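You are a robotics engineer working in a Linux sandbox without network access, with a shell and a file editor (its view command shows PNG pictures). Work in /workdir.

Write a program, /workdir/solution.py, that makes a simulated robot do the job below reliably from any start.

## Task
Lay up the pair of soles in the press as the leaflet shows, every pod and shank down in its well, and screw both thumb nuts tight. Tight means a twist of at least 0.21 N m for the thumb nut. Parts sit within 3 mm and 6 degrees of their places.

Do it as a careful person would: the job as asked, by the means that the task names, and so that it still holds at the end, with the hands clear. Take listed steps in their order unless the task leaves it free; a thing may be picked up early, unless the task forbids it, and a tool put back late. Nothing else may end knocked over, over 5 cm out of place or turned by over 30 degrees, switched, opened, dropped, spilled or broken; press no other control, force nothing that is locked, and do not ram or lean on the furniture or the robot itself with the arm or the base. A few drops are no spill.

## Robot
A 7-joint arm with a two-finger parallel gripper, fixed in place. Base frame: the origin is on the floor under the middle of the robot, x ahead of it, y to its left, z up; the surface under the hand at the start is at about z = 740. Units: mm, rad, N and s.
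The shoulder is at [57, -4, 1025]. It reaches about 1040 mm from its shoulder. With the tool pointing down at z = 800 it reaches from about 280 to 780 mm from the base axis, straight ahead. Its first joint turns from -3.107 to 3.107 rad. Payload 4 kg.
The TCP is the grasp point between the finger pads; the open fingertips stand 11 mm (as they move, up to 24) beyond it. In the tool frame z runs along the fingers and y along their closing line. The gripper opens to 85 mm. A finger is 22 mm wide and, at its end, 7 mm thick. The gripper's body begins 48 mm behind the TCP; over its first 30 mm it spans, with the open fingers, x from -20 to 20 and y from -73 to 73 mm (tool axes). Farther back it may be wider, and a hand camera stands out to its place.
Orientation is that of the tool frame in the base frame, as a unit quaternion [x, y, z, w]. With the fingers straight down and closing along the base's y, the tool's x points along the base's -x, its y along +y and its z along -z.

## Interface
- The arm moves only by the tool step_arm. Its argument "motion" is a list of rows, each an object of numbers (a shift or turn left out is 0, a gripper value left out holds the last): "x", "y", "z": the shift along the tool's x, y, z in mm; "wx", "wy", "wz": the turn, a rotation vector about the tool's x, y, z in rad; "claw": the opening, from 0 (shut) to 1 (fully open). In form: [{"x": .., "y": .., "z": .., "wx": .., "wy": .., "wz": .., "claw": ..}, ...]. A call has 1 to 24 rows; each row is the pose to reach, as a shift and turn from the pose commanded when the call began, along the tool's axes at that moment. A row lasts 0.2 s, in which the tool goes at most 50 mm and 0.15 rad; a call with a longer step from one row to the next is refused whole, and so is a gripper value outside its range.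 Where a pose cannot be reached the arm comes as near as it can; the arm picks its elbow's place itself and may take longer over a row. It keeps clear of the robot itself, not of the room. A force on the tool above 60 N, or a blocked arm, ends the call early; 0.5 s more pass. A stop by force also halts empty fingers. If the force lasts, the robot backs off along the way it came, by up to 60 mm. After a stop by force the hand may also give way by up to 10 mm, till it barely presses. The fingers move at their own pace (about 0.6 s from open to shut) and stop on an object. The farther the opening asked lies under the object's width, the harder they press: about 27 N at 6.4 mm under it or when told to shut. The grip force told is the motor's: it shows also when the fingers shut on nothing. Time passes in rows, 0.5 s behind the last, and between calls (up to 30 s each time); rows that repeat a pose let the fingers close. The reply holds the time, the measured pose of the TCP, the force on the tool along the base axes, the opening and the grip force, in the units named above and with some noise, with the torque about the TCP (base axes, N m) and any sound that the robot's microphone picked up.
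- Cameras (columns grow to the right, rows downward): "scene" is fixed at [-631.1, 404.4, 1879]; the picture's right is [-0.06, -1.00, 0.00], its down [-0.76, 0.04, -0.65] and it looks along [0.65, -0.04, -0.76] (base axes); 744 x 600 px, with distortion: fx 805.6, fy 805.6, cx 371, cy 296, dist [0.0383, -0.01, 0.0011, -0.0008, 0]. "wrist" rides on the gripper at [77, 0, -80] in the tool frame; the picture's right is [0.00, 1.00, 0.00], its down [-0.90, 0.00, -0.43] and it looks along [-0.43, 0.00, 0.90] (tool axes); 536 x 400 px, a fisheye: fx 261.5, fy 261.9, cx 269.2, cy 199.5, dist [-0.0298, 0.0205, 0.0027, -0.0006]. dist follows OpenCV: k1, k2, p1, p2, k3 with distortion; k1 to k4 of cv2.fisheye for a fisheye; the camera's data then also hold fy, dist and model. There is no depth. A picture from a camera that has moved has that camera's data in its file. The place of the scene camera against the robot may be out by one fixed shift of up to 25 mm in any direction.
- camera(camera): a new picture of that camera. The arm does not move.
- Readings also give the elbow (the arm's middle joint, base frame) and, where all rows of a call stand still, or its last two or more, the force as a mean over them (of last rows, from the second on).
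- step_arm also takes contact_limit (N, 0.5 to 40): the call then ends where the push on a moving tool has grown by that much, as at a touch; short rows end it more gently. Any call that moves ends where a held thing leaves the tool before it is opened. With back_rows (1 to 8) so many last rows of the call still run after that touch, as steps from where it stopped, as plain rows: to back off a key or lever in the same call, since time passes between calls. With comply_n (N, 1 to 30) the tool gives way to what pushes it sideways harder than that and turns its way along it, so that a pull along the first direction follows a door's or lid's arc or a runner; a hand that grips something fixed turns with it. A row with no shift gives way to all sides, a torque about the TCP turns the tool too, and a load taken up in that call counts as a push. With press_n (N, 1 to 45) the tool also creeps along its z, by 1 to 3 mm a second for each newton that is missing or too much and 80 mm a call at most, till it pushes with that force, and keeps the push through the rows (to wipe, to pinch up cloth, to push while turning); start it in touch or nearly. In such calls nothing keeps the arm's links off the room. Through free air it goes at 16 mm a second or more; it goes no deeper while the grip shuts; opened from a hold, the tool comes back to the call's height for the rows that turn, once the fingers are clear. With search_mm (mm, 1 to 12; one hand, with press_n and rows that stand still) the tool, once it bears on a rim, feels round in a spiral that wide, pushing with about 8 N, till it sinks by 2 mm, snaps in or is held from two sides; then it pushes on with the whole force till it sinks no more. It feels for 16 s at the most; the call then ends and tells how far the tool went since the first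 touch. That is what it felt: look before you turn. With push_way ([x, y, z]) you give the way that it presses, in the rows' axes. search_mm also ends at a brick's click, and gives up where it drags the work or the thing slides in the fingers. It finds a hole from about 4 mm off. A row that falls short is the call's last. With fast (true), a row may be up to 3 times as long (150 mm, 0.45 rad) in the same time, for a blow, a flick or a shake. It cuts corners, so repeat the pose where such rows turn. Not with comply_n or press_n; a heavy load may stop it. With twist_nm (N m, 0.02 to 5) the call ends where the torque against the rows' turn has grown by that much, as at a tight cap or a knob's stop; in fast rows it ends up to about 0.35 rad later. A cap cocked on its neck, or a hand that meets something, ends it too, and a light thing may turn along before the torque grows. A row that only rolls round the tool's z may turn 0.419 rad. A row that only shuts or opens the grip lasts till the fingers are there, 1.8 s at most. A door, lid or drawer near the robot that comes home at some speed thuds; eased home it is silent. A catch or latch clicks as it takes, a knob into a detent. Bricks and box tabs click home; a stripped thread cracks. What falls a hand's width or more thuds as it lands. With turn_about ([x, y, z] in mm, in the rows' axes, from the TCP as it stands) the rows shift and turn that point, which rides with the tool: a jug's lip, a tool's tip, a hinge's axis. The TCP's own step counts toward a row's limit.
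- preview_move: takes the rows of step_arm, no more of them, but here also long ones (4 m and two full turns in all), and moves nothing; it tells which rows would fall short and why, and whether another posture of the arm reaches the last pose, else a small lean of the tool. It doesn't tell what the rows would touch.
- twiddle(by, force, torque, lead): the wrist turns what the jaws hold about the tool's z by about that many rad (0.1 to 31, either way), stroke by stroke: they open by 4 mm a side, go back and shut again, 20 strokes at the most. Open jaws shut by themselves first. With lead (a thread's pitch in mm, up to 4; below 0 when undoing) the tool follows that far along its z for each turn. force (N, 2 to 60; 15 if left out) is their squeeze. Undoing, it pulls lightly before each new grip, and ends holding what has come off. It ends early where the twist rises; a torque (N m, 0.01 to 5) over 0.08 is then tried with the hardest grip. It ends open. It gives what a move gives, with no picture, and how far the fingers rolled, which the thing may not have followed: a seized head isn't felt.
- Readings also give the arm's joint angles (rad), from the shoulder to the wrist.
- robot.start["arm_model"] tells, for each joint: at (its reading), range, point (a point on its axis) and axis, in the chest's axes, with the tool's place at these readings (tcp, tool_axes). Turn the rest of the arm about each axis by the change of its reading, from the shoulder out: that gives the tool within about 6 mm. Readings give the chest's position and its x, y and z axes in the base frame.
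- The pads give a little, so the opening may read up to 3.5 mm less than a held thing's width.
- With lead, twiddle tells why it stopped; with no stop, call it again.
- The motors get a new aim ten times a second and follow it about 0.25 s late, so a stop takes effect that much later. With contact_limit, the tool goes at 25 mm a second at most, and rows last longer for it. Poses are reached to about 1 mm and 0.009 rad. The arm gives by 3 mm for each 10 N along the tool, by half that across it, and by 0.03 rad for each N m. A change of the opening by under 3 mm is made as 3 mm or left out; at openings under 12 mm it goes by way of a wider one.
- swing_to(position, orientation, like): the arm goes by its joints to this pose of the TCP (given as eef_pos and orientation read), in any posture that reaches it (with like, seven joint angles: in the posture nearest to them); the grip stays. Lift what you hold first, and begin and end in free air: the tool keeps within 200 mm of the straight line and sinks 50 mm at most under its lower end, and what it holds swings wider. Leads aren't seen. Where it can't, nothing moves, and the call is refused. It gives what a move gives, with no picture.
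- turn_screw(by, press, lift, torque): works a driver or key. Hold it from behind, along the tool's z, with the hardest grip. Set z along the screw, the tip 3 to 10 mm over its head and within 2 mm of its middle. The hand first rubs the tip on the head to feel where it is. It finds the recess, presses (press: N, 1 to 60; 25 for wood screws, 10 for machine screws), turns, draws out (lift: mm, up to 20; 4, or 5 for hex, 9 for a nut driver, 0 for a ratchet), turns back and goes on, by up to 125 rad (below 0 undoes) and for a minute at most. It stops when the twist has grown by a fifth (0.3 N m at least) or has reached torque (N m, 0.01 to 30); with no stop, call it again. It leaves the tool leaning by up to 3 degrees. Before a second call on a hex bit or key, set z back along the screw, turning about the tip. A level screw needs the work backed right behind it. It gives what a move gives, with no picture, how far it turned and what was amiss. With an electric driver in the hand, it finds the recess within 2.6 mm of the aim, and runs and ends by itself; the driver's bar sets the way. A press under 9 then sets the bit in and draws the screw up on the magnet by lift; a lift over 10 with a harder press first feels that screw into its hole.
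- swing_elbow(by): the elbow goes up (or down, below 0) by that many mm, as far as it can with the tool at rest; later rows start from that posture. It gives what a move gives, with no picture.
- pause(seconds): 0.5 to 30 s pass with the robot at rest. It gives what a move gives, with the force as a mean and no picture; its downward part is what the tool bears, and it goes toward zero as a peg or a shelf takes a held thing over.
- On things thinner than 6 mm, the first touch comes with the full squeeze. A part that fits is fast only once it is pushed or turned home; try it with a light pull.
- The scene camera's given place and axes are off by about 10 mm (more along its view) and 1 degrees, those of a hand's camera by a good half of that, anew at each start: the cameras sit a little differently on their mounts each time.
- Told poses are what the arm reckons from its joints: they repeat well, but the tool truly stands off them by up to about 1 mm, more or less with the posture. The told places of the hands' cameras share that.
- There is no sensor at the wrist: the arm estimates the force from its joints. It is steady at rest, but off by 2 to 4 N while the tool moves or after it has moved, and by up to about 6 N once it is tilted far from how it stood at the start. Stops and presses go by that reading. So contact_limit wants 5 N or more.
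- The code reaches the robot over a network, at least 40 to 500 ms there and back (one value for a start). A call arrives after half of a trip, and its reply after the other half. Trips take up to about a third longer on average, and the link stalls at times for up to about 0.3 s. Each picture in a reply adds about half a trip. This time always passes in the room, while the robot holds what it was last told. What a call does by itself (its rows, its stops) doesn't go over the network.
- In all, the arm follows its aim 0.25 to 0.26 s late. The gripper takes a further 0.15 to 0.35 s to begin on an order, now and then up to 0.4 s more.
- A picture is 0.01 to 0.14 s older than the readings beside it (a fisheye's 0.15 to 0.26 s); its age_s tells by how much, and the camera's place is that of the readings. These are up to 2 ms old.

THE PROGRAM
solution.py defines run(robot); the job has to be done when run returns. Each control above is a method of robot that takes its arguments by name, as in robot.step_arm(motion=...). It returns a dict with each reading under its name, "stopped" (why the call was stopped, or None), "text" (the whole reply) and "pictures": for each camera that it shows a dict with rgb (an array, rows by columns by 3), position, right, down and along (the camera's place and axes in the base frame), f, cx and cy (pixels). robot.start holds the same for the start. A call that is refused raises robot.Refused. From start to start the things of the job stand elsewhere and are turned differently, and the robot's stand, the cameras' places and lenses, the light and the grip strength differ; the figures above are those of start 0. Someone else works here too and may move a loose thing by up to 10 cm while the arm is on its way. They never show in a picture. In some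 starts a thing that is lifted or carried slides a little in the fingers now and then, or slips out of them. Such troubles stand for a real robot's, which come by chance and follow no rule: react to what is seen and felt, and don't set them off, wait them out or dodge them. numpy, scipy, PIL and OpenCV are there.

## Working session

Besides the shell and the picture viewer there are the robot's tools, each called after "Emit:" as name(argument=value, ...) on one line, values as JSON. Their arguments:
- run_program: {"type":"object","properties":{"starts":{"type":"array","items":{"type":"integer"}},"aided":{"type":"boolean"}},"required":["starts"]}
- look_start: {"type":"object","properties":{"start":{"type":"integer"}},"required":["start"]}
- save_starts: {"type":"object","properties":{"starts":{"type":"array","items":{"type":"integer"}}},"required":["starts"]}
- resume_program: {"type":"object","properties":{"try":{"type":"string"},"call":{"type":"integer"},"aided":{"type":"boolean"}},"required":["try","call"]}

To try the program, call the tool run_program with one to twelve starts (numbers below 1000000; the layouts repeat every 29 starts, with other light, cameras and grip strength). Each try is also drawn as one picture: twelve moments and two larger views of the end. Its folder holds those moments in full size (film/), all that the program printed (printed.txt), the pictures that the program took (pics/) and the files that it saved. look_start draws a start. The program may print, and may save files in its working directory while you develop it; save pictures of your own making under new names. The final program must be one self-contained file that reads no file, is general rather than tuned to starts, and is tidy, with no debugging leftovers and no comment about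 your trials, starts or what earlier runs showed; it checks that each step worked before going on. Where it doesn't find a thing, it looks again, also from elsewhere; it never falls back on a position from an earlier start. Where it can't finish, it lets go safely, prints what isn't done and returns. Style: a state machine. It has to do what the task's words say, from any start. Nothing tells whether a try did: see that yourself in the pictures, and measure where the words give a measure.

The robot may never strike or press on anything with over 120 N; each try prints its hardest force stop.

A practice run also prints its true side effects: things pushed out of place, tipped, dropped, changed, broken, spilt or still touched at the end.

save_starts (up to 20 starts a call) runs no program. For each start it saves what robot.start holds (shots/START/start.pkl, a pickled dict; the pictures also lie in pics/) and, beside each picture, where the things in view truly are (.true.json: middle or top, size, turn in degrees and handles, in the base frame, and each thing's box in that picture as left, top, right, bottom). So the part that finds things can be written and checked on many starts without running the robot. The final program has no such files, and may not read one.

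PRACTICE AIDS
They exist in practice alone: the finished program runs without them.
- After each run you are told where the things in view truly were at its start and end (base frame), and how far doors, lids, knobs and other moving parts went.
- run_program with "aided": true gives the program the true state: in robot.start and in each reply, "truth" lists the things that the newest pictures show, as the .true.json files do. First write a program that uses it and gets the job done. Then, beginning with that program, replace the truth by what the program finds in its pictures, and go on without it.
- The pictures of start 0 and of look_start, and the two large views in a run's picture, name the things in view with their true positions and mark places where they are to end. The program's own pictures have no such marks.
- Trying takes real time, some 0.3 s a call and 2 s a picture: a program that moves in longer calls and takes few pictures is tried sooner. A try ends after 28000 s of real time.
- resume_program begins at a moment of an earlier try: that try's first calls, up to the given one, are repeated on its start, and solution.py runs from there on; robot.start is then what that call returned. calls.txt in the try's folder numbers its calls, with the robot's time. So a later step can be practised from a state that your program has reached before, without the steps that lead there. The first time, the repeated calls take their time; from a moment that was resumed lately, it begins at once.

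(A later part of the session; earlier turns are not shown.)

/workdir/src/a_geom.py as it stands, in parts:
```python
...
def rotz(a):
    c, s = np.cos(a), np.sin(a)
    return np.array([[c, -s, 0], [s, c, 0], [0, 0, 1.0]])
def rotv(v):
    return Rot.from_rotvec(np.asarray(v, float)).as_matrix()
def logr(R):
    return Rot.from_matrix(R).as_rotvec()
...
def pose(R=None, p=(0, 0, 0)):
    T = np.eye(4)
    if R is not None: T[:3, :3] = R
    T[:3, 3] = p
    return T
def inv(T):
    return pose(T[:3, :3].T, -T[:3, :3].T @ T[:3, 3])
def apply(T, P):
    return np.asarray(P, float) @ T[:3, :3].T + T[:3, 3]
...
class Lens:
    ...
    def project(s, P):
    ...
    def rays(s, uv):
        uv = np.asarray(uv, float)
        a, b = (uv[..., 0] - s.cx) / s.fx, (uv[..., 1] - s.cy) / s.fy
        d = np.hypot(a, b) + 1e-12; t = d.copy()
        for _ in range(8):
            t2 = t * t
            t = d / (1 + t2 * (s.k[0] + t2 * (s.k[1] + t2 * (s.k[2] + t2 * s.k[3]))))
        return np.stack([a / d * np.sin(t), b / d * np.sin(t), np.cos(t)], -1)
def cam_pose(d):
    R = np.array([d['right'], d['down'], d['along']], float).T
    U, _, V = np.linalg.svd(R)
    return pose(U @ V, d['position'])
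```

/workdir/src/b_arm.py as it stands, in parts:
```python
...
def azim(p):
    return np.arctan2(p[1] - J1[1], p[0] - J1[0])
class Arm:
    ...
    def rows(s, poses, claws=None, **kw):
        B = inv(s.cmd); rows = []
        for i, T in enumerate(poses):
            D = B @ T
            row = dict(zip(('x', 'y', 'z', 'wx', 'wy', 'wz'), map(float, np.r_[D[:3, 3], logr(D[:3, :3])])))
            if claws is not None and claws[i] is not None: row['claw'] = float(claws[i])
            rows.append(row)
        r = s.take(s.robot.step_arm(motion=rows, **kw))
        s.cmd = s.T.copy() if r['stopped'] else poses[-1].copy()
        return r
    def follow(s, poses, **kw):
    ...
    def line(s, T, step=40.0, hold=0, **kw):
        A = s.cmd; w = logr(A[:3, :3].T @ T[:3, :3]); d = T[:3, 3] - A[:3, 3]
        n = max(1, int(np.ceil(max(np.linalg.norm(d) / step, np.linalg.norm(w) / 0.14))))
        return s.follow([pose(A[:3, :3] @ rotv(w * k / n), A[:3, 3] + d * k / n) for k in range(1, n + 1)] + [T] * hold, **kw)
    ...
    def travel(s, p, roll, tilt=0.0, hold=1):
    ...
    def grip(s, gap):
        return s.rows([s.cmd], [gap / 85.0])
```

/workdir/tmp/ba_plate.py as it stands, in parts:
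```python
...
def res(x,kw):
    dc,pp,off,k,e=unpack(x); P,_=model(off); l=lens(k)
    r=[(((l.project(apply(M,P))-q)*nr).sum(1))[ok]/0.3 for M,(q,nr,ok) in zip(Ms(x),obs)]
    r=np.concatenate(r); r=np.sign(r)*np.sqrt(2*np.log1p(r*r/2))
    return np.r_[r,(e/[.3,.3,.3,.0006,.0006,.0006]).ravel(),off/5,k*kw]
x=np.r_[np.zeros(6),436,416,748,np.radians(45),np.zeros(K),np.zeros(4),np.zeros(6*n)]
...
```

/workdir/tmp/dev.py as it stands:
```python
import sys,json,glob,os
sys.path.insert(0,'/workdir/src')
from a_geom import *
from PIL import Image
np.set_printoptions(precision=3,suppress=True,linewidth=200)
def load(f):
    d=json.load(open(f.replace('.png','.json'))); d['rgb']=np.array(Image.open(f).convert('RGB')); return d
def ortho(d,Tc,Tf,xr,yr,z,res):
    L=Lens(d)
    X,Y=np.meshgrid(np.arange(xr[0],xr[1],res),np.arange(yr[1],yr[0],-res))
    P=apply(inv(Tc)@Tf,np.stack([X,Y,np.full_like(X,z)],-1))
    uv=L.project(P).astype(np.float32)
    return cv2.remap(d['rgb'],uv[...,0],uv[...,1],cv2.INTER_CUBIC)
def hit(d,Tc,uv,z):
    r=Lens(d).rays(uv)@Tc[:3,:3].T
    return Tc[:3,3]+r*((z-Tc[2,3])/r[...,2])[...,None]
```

```bash
cd /workdir && cat >> tmp/dev.py <<'EOF'
import pickle
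def d6(x): return pose(rotv(x[3:6]),x[:3])
def grid(im,xr,yr,res,step=10):
    im=im.copy()
    for x in np.arange(np.ceil(xr[0]/step)*step,xr[1],step):
        for y in np.arange(np.ceil(yr[0]/step)*step,yr[1],step):
            c=(int(round((x-xr[0])/res)),int(round((yr[1]-y)/res)))
            cv2.circle(im,c,2 if (x%50==0 and y%50==0) else 1,(255,0,255) if (x==0 or y==0) else (0,255,255),-1)
    return im
def save(ims,cols,f='/workdir/tmp/a.png'):
    h=max(i.shape[0] for i in ims); w=max(i.shape[1] for i in ims); rows=(len(ims)+cols-1)//cols
    W=np.zeros((h*rows,w*cols,3),np.uint8)
    for k,i in enumerate(ims): W[(k//cols)*h:(k//cols)*h+i.shape[0],(k%cols)*w:(k%cols)*w+i.shape[1]]=i
    Image.fromarray(W).save(f)
EOF
python3 - <<'EOF'
import sys; sys.path.insert(0,'/workdir/tmp')
from dev import *
fs=sorted(glob.glob('runs/004_start0/pics/*_wrist.png'))[18:]
B=pickle.load(open('tmp/plate.pkl','rb')); DC=d6(B['dc'])
ims=[]
for idx,c,yaw,z in [((0,1),(288,581),-45,748),((9,10),(662,228),-45,757),((12,14),(776,159),-35,748)]:
    for i in idx:
        d=load(fs[i]); Tf=pose(rotz(np.radians(yaw+90)),[*c,0])
        im=ortho(d,cam_pose(d)@DC,Tf,(-120,120),(-55,55),z,0.27)
        im=(255*(im/255.)**0.6).astype(np.uint8)
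        ims.append(grid(im,(-120,120),(-55,55),0.27))
save(ims,2)
EOF
```

```text
(no output)
```

View /workdir/tmp/a.png

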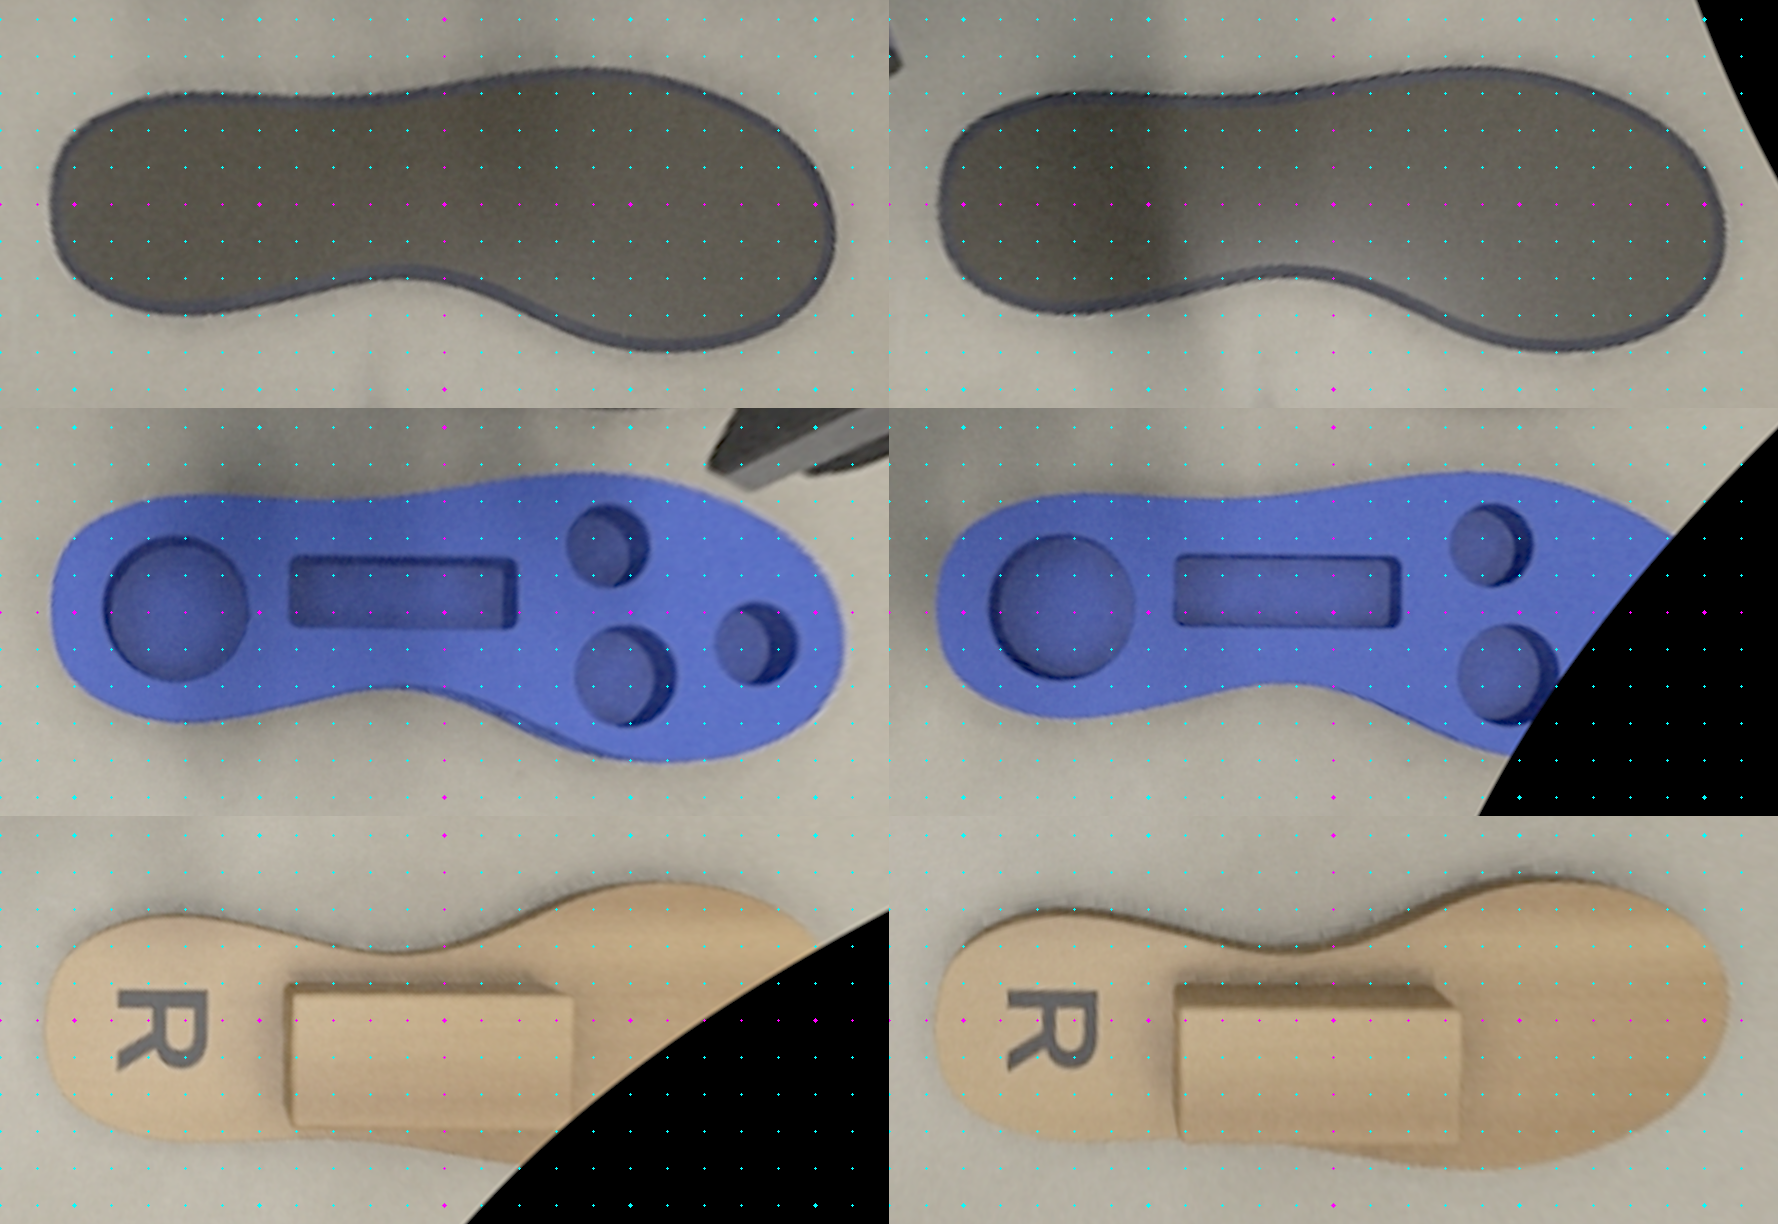

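```bash
cd /workdir && python3 - <<'EOF'
import sys; sys.path.insert(0,'/workdir/tmp')
from dev import *
fs=sorted(glob.glob('runs/004_start0/pics/*_wrist.png'))[1:]
B=pickle.load(open('tmp/plate.pkl','rb')); DC=d6(B['dc']); Tp=pose(rotz(B['pp'][3]),B['pp'][:3])
def crop(i,P,half,n=300):
    d=load(fs[i]); T=cam_pose(d)@DC; c=apply(inv(T),P); z=c/np.linalg.norm(c); up=T[:3,:3].T@[0,0,1.]
    x=np.cross(z,up); x/=np.linalg.norm(x); y=np.cross(z,x)
    a,b=np.meshgrid(np.linspace(-half,half,n),np.linspace(-half,half,n))
    uv=Lens(d).project(c+a[...,None]*x+b[...,None]*y).astype(np.float32)
    im=cv2.remap(d['rgb'],uv[...,0],uv[...,1],cv2.INTER_CUBIC)
    return (255*(im/255.)**0.6).astype(np.uint8)
ims=[]
for i in (32,33,34,35,45,46): ims.append(crop(i,[472,229,748],30))
for i in (38,39,40,47,48,35): ims.append(crop(i,[192,432,748],30))
for i in (38,39,40): ims.append(crop(i,[132,456,745],25))
for i in (41,42,43): ims.append(crop(i,[41,631,745],40))
for i in (32,33,34): ims.append(crop(i,apply(Tp,[-6,-115,40]),55))
for i in (32,33,34): ims.append(crop(i,apply(Tp,[-66,-93,15]),28))
save(ims,6)
EOF
```

```text
Traceback (most recent call last):
  File "<stdin>", line 14, in <module>
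  File "<stdin>", line 6, in crop
IndexError: list index out of range
```

View /workdir/tmp/a.png

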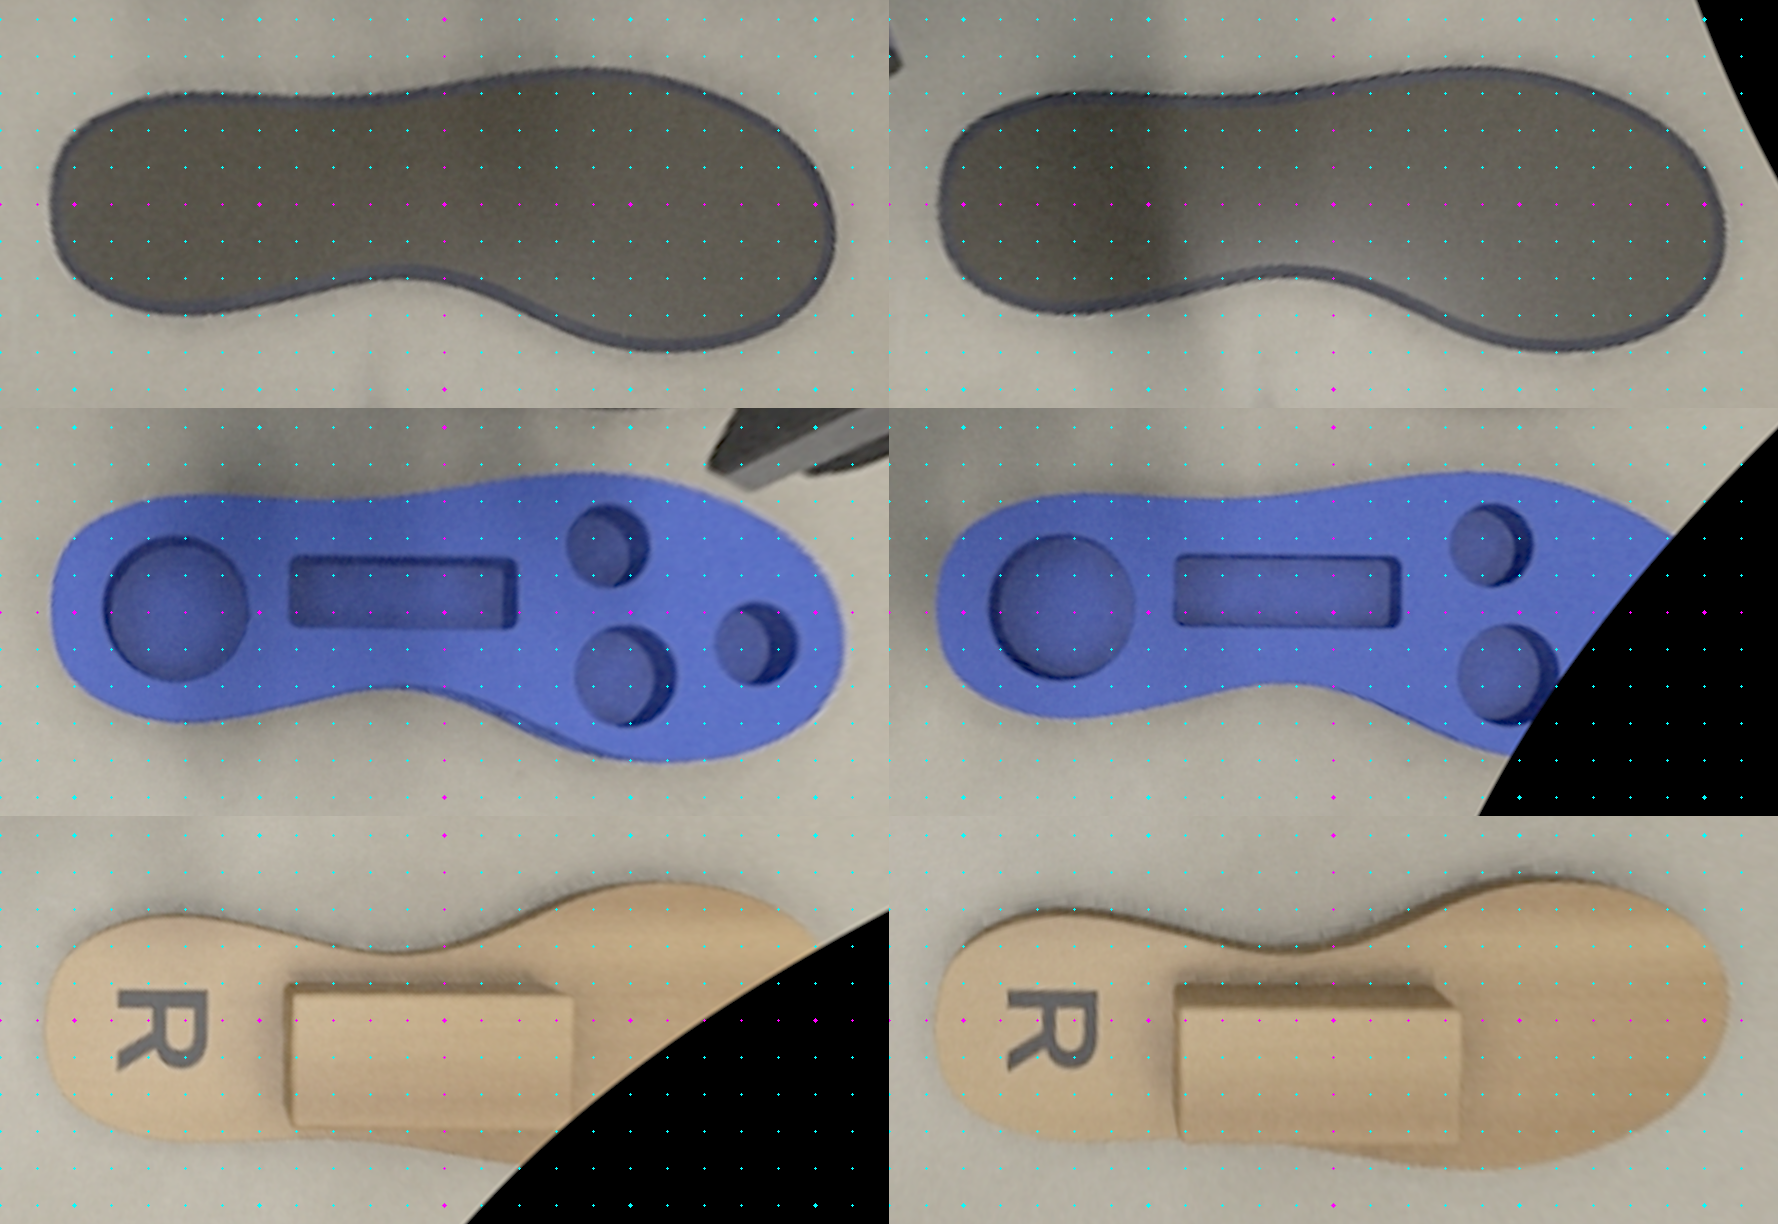

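```bash
cd /workdir && python3 - <<'EOF'
import re
s=open('src/b_arm.py').read()
s=s.replace("""        s.cmd = s.T.copy() if r['stopped'] else poses[-1].copy()
""","""        E = inv(poses[-1]) @ s.T
        off = np.linalg.norm(E[:3, 3]) > 2.5 or np.linalg.norm(logr(E[:3, :3])) > 0.015
        s.cmd = s.T.copy() if r['stopped'] or off else poses[-1].copy()
""")
open('src/b_arm.py','w').write(s)
EOF
cat > tmp/exp2.py <<'EOF'
def run(robot):
    np.set_printoptions(precision=1,suppress=True,linewidth=200)
    A=Arm(robot)
    Tp=pose(rotz(np.radians(44.746)),[430.7,422.4,0])
    k=[0]
    def shot(tag):
        k[0]+=1; robot.camera(camera='wrist'); print('pic',k[0],tag,A.T[:3,3],A.r['stopped'])
    def up(z=880):
        T=A.cmd.copy(); T[2,3]=z; A.line(T)
    def close(P,roll,tag,back=25,h=35,tilt=0):
        P=np.array(P,float); hd=azim(P)+roll
        p=P+[back*np.cos(hd),back*np.sin(hd),h]
        A.travel([p[0],p[1],max(880,p[2])],hd-azim(p),tilt); T=A.cmd.copy(); T[2,3]=p[2]; A.line(T,hold=1); shot(tag); up()
    def touch(P,tag,roll=0):
        A.travel([P[0],P[1],880],roll); T=A.cmd.copy(); T[2,3]=P[2]+24+10; A.line(T); T[2,3]=P[2]+24-14; A.line(T,step=1.5,contact_limit=5); print('touch',tag,A.T[2,3]-24.2,A.force,bool(A.r['stopped'])); up()
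    A.travel([465,66,900],2.5)
    for P,tag in [([472,229,750],'nut'),([425,153,750],'yellow'),([508,87,750],'green'),([579,36,750],'red'),([729,-28,750],'shank'),([362,199,750],'barend')]:
        close(P,0,tag); close(P,1.57,tag,back=-40,h=45); close(P,-1.57,tag,back=45)
    S=apply(Tp,[-6,-113,820])
    for roll,back,h in [(0,10,30),(1.57,20,20),(-1.57,-30,30),(2.5,-60,30),(0,50,20)]: close(S,roll,'stud',back,h)
    S=apply(Tp,[-6,113,820])
    for roll,back,h in [(0,10,30),(1.57,-20,20),(-1.57,20,30)]: close(S,roll,'studL',back,h)
    S=apply(Tp,[-66,-22,785])
    for roll,back,h in [(0,20,30),(2.5,-30,30)]: close(S,roll,'pin',back,h)
    for P,tag in [([662,228,757],'Lmid'),([599,312,748],'Rout'),([776,159,765],'Rboard')]:
        for roll,back,h in [(0,0,60),(1.57,20,70),(-1.57,20,70)]:
            if tag=='Rboard': close(P,roll*0.3,tag,back,h,0.3)
            else: close(P,roll,tag,back,h)
    for P,tag in [([278,278,750],'bar')]:
        for roll,back,h in [(0,0,100),(1.57,20,100),(-1.57,20,100)]: close(P,roll,tag,back,h)
    A.grip(0)
    touch(apply(Tp,[0,0,753]),'plate'); touch(apply(Tp,[0,50,753]),'plate'); touch([300,350,740],'table')
    touch([278,278,750],'bar'); touch([472,229,760],'nut'); touch([599,312,748],'outsole')
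    M=pose(rotz(np.radians(45)),[662,228,0])
    touch(apply(M,[-72.5,1,748]),'well'); touch(apply(M,[26,0,757]),'mid',1.57)
    touch([425,153,750],'yellow')
    M=pose(rotz(np.radians(55)),[776,159,0])
    touch(apply(M,[-75,0,748]),'board')
EOF
cat src/a_geom.py src/b_arm.py tmp/exp2.py > solution.py
```

```text
(no output)
```

Emit:
run_program(starts=[0])

```text
start 0: the program ran to its end; ended at 376 s after 215 calls; force stops 0; side effects: none; picture: runs/005_start0/film.png
truly, at the start (base frame, mm): left outsole middle [288.0, 581.0, 744.0], turned -45.0 degrees; left midsole middle [662.0, 228.0, 748.0], turned -45.0 degrees; left press board middle [141.0, 810.0, 752.0], turned -40.0 degrees; yellow heel pod middle [34.0, 524.0, 745.0], turned -134.0 degrees; red ball pod middle [132.0, 456.0, 745.0], turned 34.0 degrees; green small pod middle [-90.0, 656.0, 745.0], turned 18.0 degrees; green small pod middle [7.0, 583.0, 745.0], turned -65.0 degrees; white arch shank middle [41.0, 631.0, 745.0], turned -162.0 degrees; right outsole middle [599.0, 312.0, 744.0], turned -47.0 degrees; right midsole middle [241.0, 705.0, 748.0], turned -60.0 degrees; right press board middle [776.0, 159.0, 752.0], turned -35.0 degrees; yellow heel pod middle [425.0, 153.0, 745.0], turned 95.0 degrees; red ball pod middle [579.0, 36.0, 745.0], turned -38.0 degrees; green small pod middle [489.0, 132.0, 745.0], turned 27.0 degrees; green small pod middle [508.0, 87.0, 745.0], turned -53.0 degrees; white arch shank middle [729.0, -28.0, 745.0], turned -9.0 degrees
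truly, at the end (base frame, mm): left outsole middle [288.0, 581.0, 744.0], turned -45.0 degrees; left midsole middle [662.0, 228.0, 748.0], turned -45.0 degrees; left press board middle [141.0, 810.0, 752.0], turned -40.0 degrees; yellow heel pod middle [34.0, 524.0, 745.0], turned -134.0 degrees; red ball pod middle [132.0, 456.0, 745.0], turned 34.0 degrees; green small pod middle [-90.0, 656.0, 745.0], turned 18.0 degrees; green small pod middle [7.0, 583.0, 745.0], turned -65.0 degrees; white arch shank middle [41.0, 631.0, 745.0], turned -162.0 degrees; right outsole middle [599.0, 312.0, 744.0], turned -47.0 degrees; right midsole middle [241.0, 705.0, 748.0], turned -60.0 degrees; right press board middle [777.0, 159.0, 752.0], turned -35.0 degrees; yellow heel pod middle [425.0, 153.0, 745.0], turned 96.0 degrees; red ball pod middle [579.0, 36.0, 745.0], turned -38.0 degrees; green small pod middle [489.0, 132.0, 745.0], turned 27.0 degrees; green small pod middle [508.0, 87.0, 745.0], turned -53.0 degrees; white arch shank middle [729.0, -28.0, 745.0], turned -9.0 degrees
pic 1 nut [492.9 241.4 785.1] None
pic 2 nut [491.4 194.6 794.3] None
pic 3 nut [493.6 190.1 784.4] None
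pic 4 yellow [447.5 163.  785. ] None
pic 5 yellow [439.7 116.2 795.1] None
pic 6 yellow [442.5 111.9 785.1] None
pic 7 green [532.1  91.6 784.8] None
pic 8 green [514.8  48.5 795. ] None
pic 9 green [516.   43.3 784.8] None
pic 10 red [603.7  38.2 784.4] None
pic 11 red [581.6  -3.4 794.9] None
pic 12 red [581.8  -8.4 785.1] None
pic 13 shank [753.7 -28.5 784.4] None
pic 14 shank [727.1 -67.6 794.7] None
pic 15 shank [727.1 -72.6 784.4] None
pic 16 barend [382.4 213.4 785.1] None
pic 17 barend [383.4 165.5 794.8] None
pic 18 barend [387.1 161.6 785.4] None
pic 19 stud [514.1 344.2 849.7] None
pic 20 stud [494.  354.3 840.2] None
pic 21 stud [488.1 362.  850. ] None
pic 22 stud [566.2 338.6 850.5] None
pic 23 stud [546.  368.2 840.1] None
pic 24 studL [351.5 507.6 850.7] None
pic 25 studL [364.  489.3 839.8] None
pic 26 studL [364.1 488.9 850.1] None
pic 27 pin [413.  375.  815.2] None
pic 28 pin [428.4 365.6 814.9] None
pic 29 Lmid [661.8 227.9 816.5] None
pic 30 Lmid [654.7 247.  827.3] None
pic 31 Lmid [669.3 209.5 826.9] None
pic 32 Rout [598.5 312.6 807.4] None
pic 33 Rout [588.9 330.  817.8] None
pic 34 Rout [608.6 294.3 818.4] None
pic 35 Rboard [775.8 159.2 824.9] None
pic 36 Rboard [791.9 171.9 834.6] None
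pic 37 Rboard [795.1 154.5 834.7] None
pic 38 bar [277.8 277.9 850.2] None
pic 39 bar [262.2 290.  850.2] None
pic 40 bar [293.  265.7 849.8] None
touch plate 751.8 [ 1.5  0.6 -0.9] True
touch plate 752.0999999999999 [-0.4  0.6  0. ] True
touch table 740.0 [ 0.3 -0.1 -1.3] True
touch bar 749.9 [-0.3 -0.8 -1.1] True
touch nut 754.8 [ 0.8 -0.4 -0.6] True
touch outsole 748.0 [ 0.2 -0.2 -1.6] True
touch well 746.5 [ 1.6  0.8 -0.9] True
touch mid 756.8 [ 0.4  0.5 -2.7] True
touch yellow 749.8 [ 1.9  0.  -1.3] True
touch board 749.0 [ 0.7  1.2 -1.4] True
```

```bash
cd /workdir && sed -i 's|off/5,k\*kw\]|off/5,k*kw,(pp[2]-752)*100]|' tmp/ba_plate.py && python3 tmp/ba_plate.py && cat >> tmp/dev.py <<'EOF'
def crop(d,T,P,half,n=300,gam=0.6):
    c=apply(inv(T),P); z=c/np.linalg.norm(c); up=T[:3,:3].T@[0,0,1.]
    x=np.cross(z,up); x/=np.linalg.norm(x); y=np.cross(z,x)
    a,b=np.meshgrid(np.linspace(-half,half,n),np.linspace(-half,half,n))
    uv=Lens(d).project(c+a[...,None]*x+b[...,None]*y).astype(np.float32)
    im=cv2.remap(d['rgb'],uv[...,0],uv[...,1],cv2.INTER_CUBIC)
    return (255*(im/255.)**gam).astype(np.uint8)
EOF
python3 - <<'EOF'
import sys; sys.path.insert(0,'/workdir/tmp')
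from dev import *
fs=sorted(glob.glob('runs/005_start0/pics/*_wrist.png'))
B=pickle.load(open('tmp/plate.pkl','rb')); DC=d6(B['dc']); Tp=pose(rotz(B['pp'][3]),B['pp'][:3])
def c(i,P,h): d=load(fs[i]); return crop(d,cam_pose(d)@DC,P,h)
ims=[]
for i0,P,h in [(1,[472,229,748],26),(4,[425,153,745],26),(7,[508,87,745],18),(13,[729,-28,745],38),(16,[362,199,745],30)]:
    for i in range(i0,i0+3): ims.append(c(i,P,h))
for i in (19,20,22,23): ims.append(c(i,apply(Tp,[-6,-113,55]),32))
for i in (24,25,26): ims.append(c(i,apply(Tp,[-6,113,55]),32))
for i in (27,28): ims.append(c(i,apply(Tp,[-66,-22,20]),28))
save(ims,6)
EOF
```

```text
[  7.14    6.365 -24.224] [ -7.964 -10.803  39.013] [429.173 420.203 752.003   0.752] 43.057965211026655 [ 0. -0.  0. -0.] 0.234 [0.773 0.612 1.877 0.661 0.619 0.977]
[ 4.398  2.972 -7.743] [-4.857  5.292 13.51 ] [429.855 421.648 752.      0.781] 44.75648796439864 [-0.  0.  0. -0.] 0.105 [0.121 0.181 0.314 0.351 0.374 0.568]
[ 4.346  2.776 -7.143] [-4.956  5.419 13.566] [429.814 421.564 752.      0.781] 44.7539027352241 [ 0.  0.  0. -0.] 0.068 [0.126 0.186 0.307 0.343 0.34  0.569]
[-102.591   17.766    0.   ] [105.982  91.731   0.   ]
[ 4.344  1.91  -6.836] [-3.006  9.527 12.582] [429.902 421.624 752.      0.783] 44.8468788741277 [-0.001  0.929 -1.365 -0.005] 0.064 [0.116 0.203 0.292 0.253 0.295 0.5  ]
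```

View /workdir/tmp/a.png

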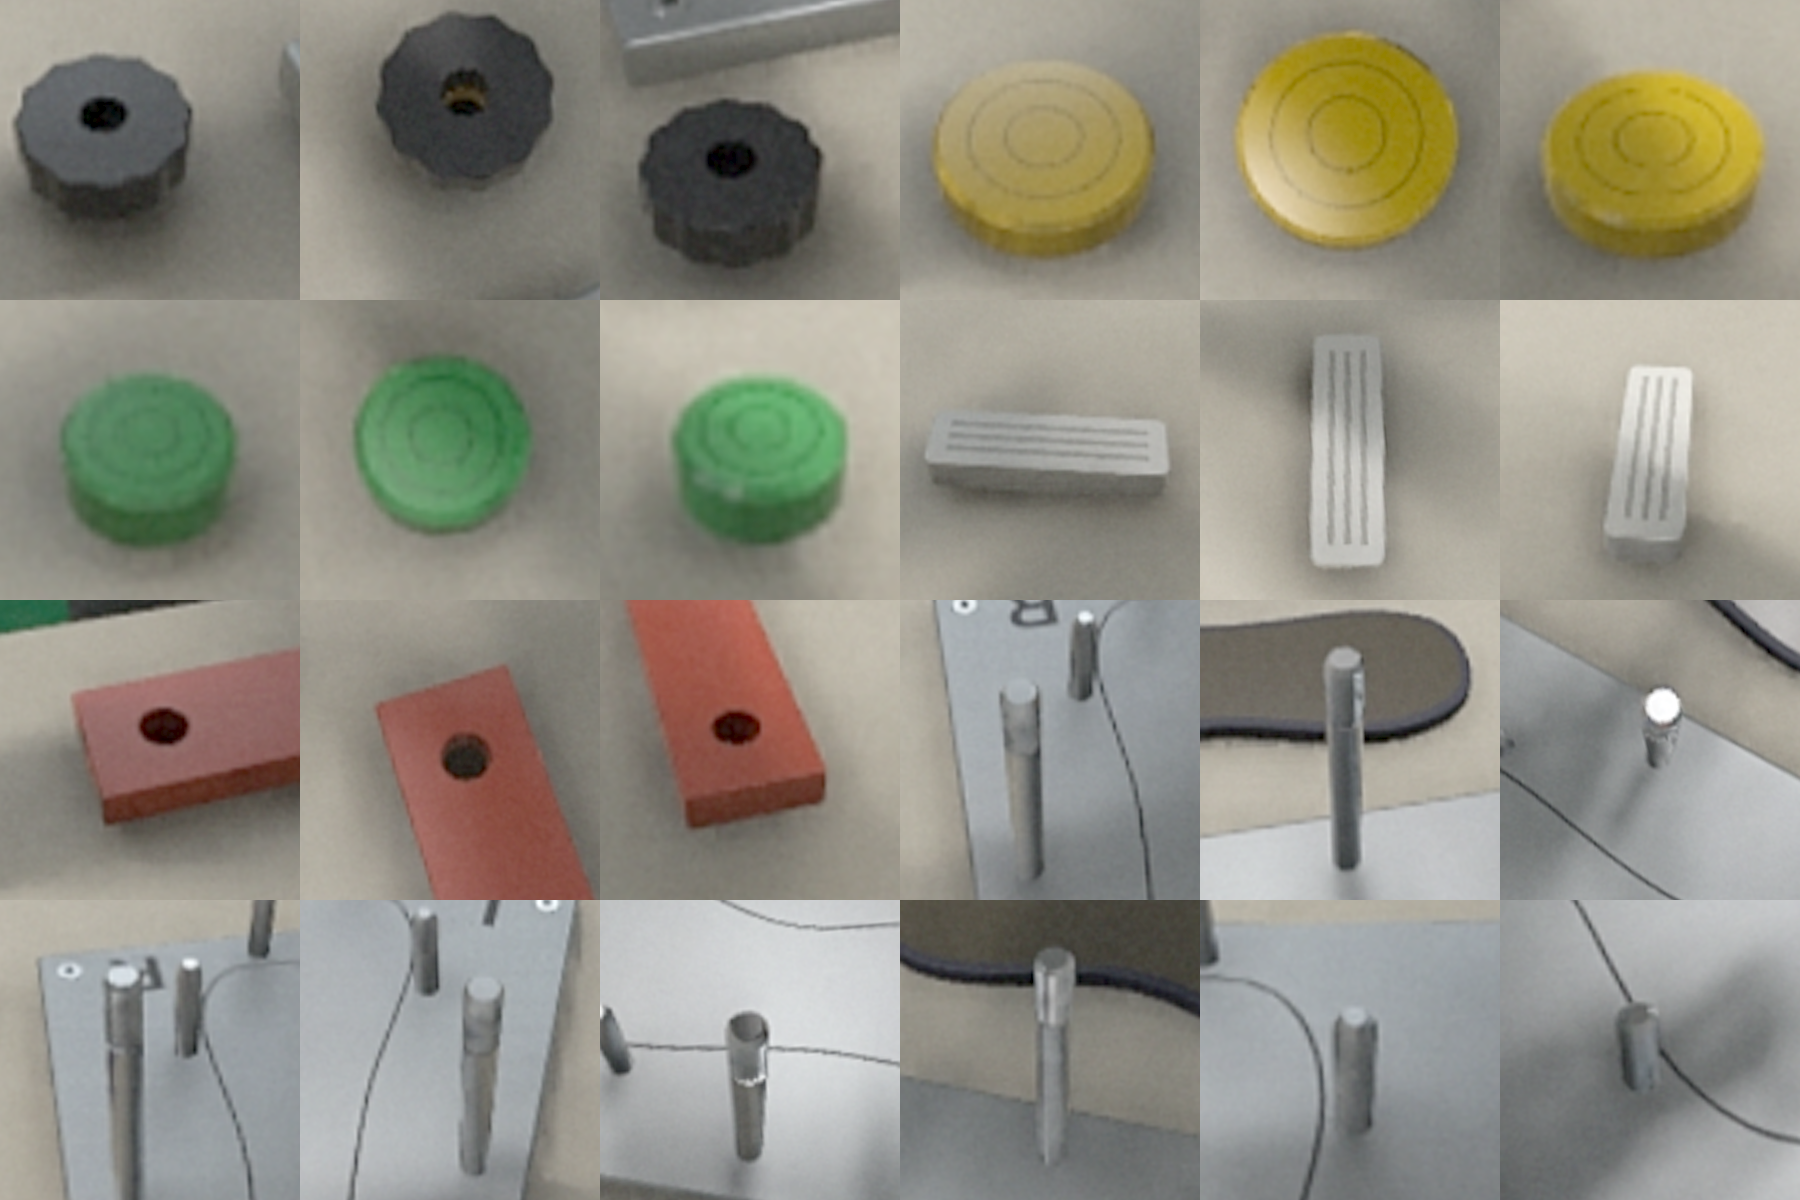

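```bash
cd /workdir && python3 - <<'EOF'
import sys; sys.path.insert(0,'/workdir/tmp')
from dev import *
fs=sorted(glob.glob('runs/005_start0/pics/*_wrist.png'))
B=pickle.load(open('tmp/plate.pkl','rb')); DC=d6(B['dc']); Tp=pose(rotz(B['pp'][3]),B['pp'][:3])
def ray(i,P,half,px):
    d=load(fs[i]); T=cam_pose(d)@DC; c=apply(inv(T),P); z=c/np.linalg.norm(c); up=T[:3,:3].T@[0,0,1.]
    x=np.cross(z,up); x/=np.linalg.norm(x); y=np.cross(z,x); a,b=(np.array(px)/299*2-1)*half
    r=T[:3,:3]@(c+a*x+b*y); return T[:3,3],r/np.linalg.norm(r)
def tri(rs):
    A=sum(np.eye(3)-np.outer(r,r) for o,r in rs); b=sum((np.eye(3)-np.outer(r,r))@o for o,r in rs); X=np.linalg.solve(A,b)
    return apply(inv(Tp),X),[np.linalg.norm(np.cross(X-o,r)).round(2) for o,r in rs]
print(tri([ray(i,apply(Tp,[-6,-113,55]),32,p) for i,p in [(19,(120,92)),(20,(144,58)),(22,(162,105)),(23,(123,75))]]))
print(tri([ray(i,apply(Tp,[-6,113,55]),32,p) for i,p in [(24,(184,91)),(25,(148,128)),(26,(155,59))]]))
print('thread end',tri([ray(i,apply(Tp,[-6,113,55]),32,p) for i,p in [(24,(182,147)),(25,(149,172)),(26,(153,116))]]))
print(tri([ray(i,apply(Tp,[-66,-22,20]),28,p) for i,p in [(27,(154,116)),(28,(140,111))]]))
# median ortho of the plate at base and pin-top heights
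f4=sorted(glob.glob('runs/004_start0/pics/*_wrist.png'))[1:18]
ims=[]
for z in (0,31):
    st=[]
    for f,M in zip(f4,B['Ms']):
        d=load(f); st.append(ortho(d,inv(M),np.eye(4),(-130,130),(-140,140),z,0.3).astype(np.float32))
    st=np.array(st); st[st.sum(-1)<30]=np.nan
    im=np.nanmedian(st,0) if z==0 else np.nanmean(st,0)
    ims.append(grid(np.clip(np.nan_to_num(im)*1.3,0,255).astype(np.uint8),(-130,130),(-140,140),0.3))
save(ims,2)
EOF
```

```text
(array([  -5.609, -118.632,   76.45 ]), [np.float64(0.12), np.float64(0.41), np.float64(0.23), np.float64(0.38)])
(array([ -6.525, 119.253,  76.433]), [np.float64(0.37), np.float64(0.42), np.float64(0.14)])
thread end (array([ -6.764, 119.729,  57.797]), [np.float64(0.45), np.float64(0.4), np.float64(0.21)])
(array([-63.227, -21.703,  33.565]), [np.float64(0.45), np.float64(0.45)])
```

View /workdir/tmp/a.png

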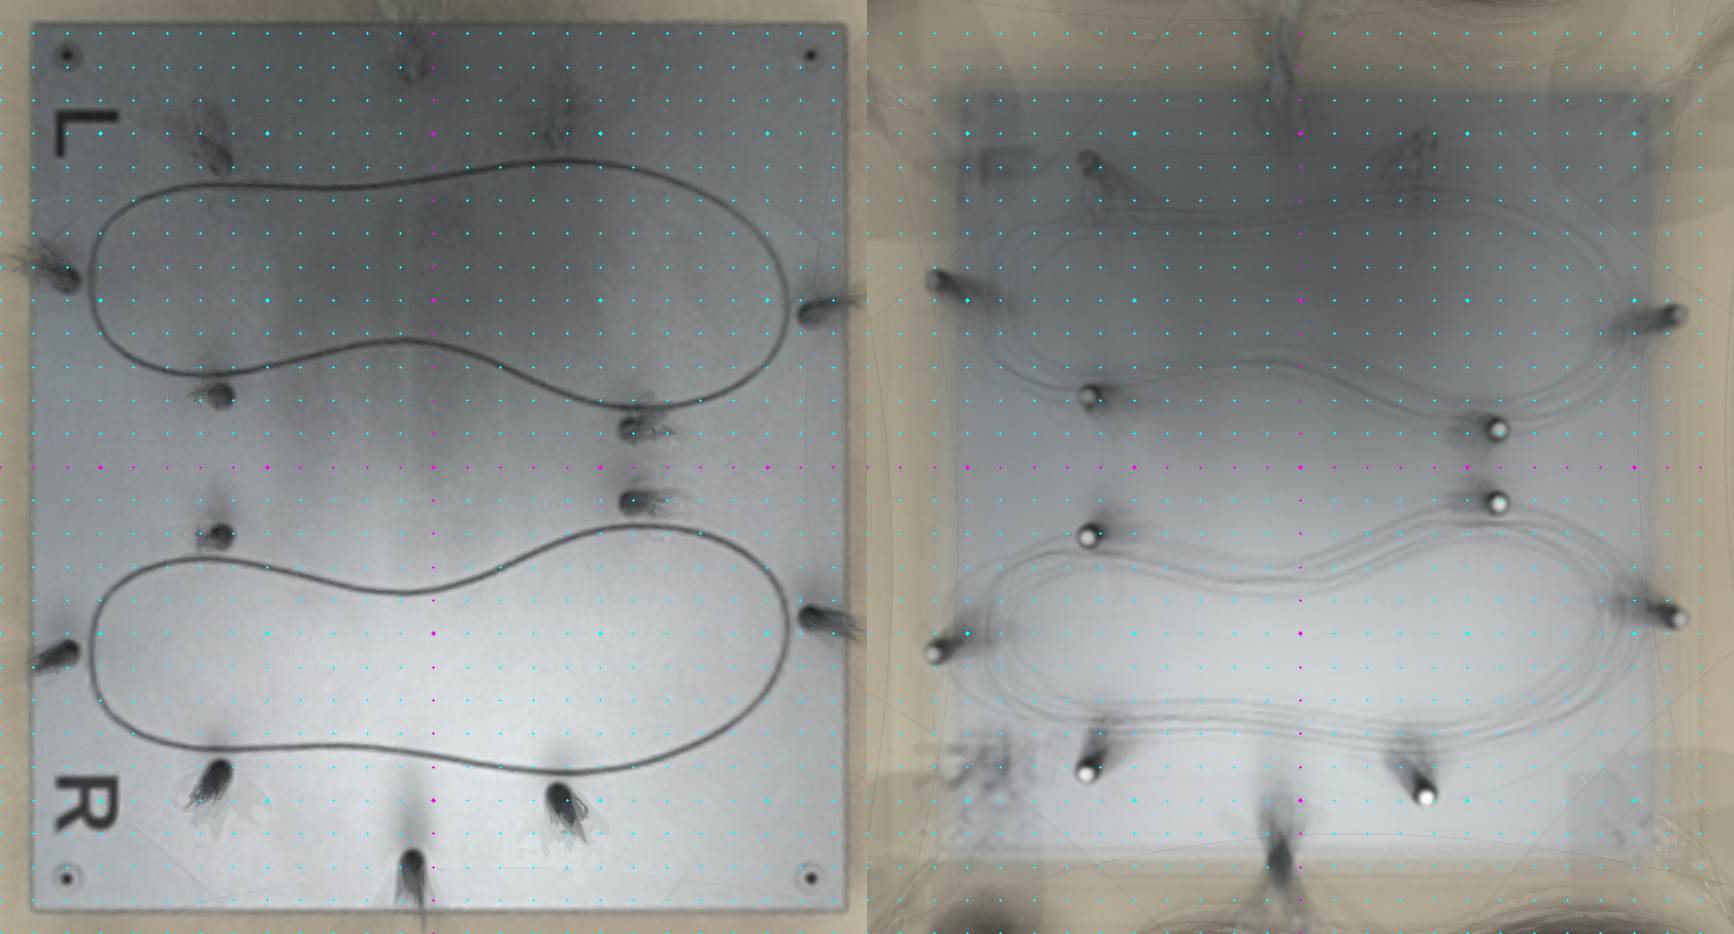

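```bash
cd /workdir && python3 - <<'EOF'
import sys; sys.path.insert(0,'/workdir/tmp')
from dev import *
B=pickle.load(open('tmp/plate.pkl','rb')); DC=d6(B['dc'])
d=load('runs/003_start0/pics/017_wrist.png')
a=np.radians(25.46); M=pose(np.array([[0,1,0],[-np.cos(a),0,-np.sin(a)],[-np.sin(a),0,np.cos(a)]]).T,[77,0,-80])@DC
print(M)
def sym(l,r,ysep):
    ra=Lens(d).rays(np.array([l,r])/3-1/3)@M[:3,:3].T
    ra=ra/np.hypot(ra[:,0],ra[:,2])[:,None]; t=ysep/(ra[1,1]-ra[0,1]); return M[:3,3]+ra*t
print('coupler joint',sym((228,905),(1345,908),136.4))
print('spring joint',sym((348,888),(1210,892),100.4))
print('tip inner near',sym((516,718),(1047,716),85))
print('pad base inner near',sym((440,865),(1128,866),85))
import json
for i in range(29):
    t=json.load(open(f'shots/{i}/pics/000_scene.true.json'))['things']; s=[]
    for x in t:
        c=x['centre']; r=np.hypot(c[0]-60,c[1]); az=np.degrees(np.arctan2(c[1],c[0]-60)); ro=(x['yaw']+90-az+180)%360-180
        if 'sole' in x['name'] and abs(ro)>55: s.append('%s %d (%d)'%(x['name'],r,ro))
    if s: print(i,s)
EOF
cat > tmp/exp3.py <<'EOF'
def run(robot):
    A=Arm(robot)
    for az in (-35,-5,22,50,80):
        a=np.radians(az); r=500
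        A.travel([60+r*np.cos(a),r*np.sin(a),1050],0,0.35); robot.camera(camera='wrist')
        print(az,A.q,A.r['stopped'])
EOF
cat src/a_geom.py src/b_arm.py tmp/exp3.py > solution.py
```

```text
[[ -0.01   -0.901  -0.434  77.564]
 [  1.     -0.014   0.005   4.346]
 [ -0.011  -0.434   0.901 -87.642]
 [  0.      0.      0.      1.   ]]
coupler joint [[ 12.766 -67.834 -38.175]
 [ 12.131  68.566 -39.018]]
spring joint [[ 14.249 -50.149 -33.037]
 [ 13.721  50.251 -33.655]]
tip inner near [[  9.181 -42.424  11.735]
 [  8.724  42.576  11.419]]
pad base inner near [[ 10.975 -41.597 -24.216]
 [ 10.517  43.403 -24.701]]
2 ['right midsole 661 (142)']
3 ['left midsole 707 (-152)']
6 ['right midsole 552 (129)']
8 ['right midsole 869 (-90)']
9 ['left outsole 697 (167)']
13 ['left midsole 639 (-164)']
16 ['right midsole 773 (152)']
22 ['left outsole 512 (147)']
26 ['left outsole 539 (162)']
```

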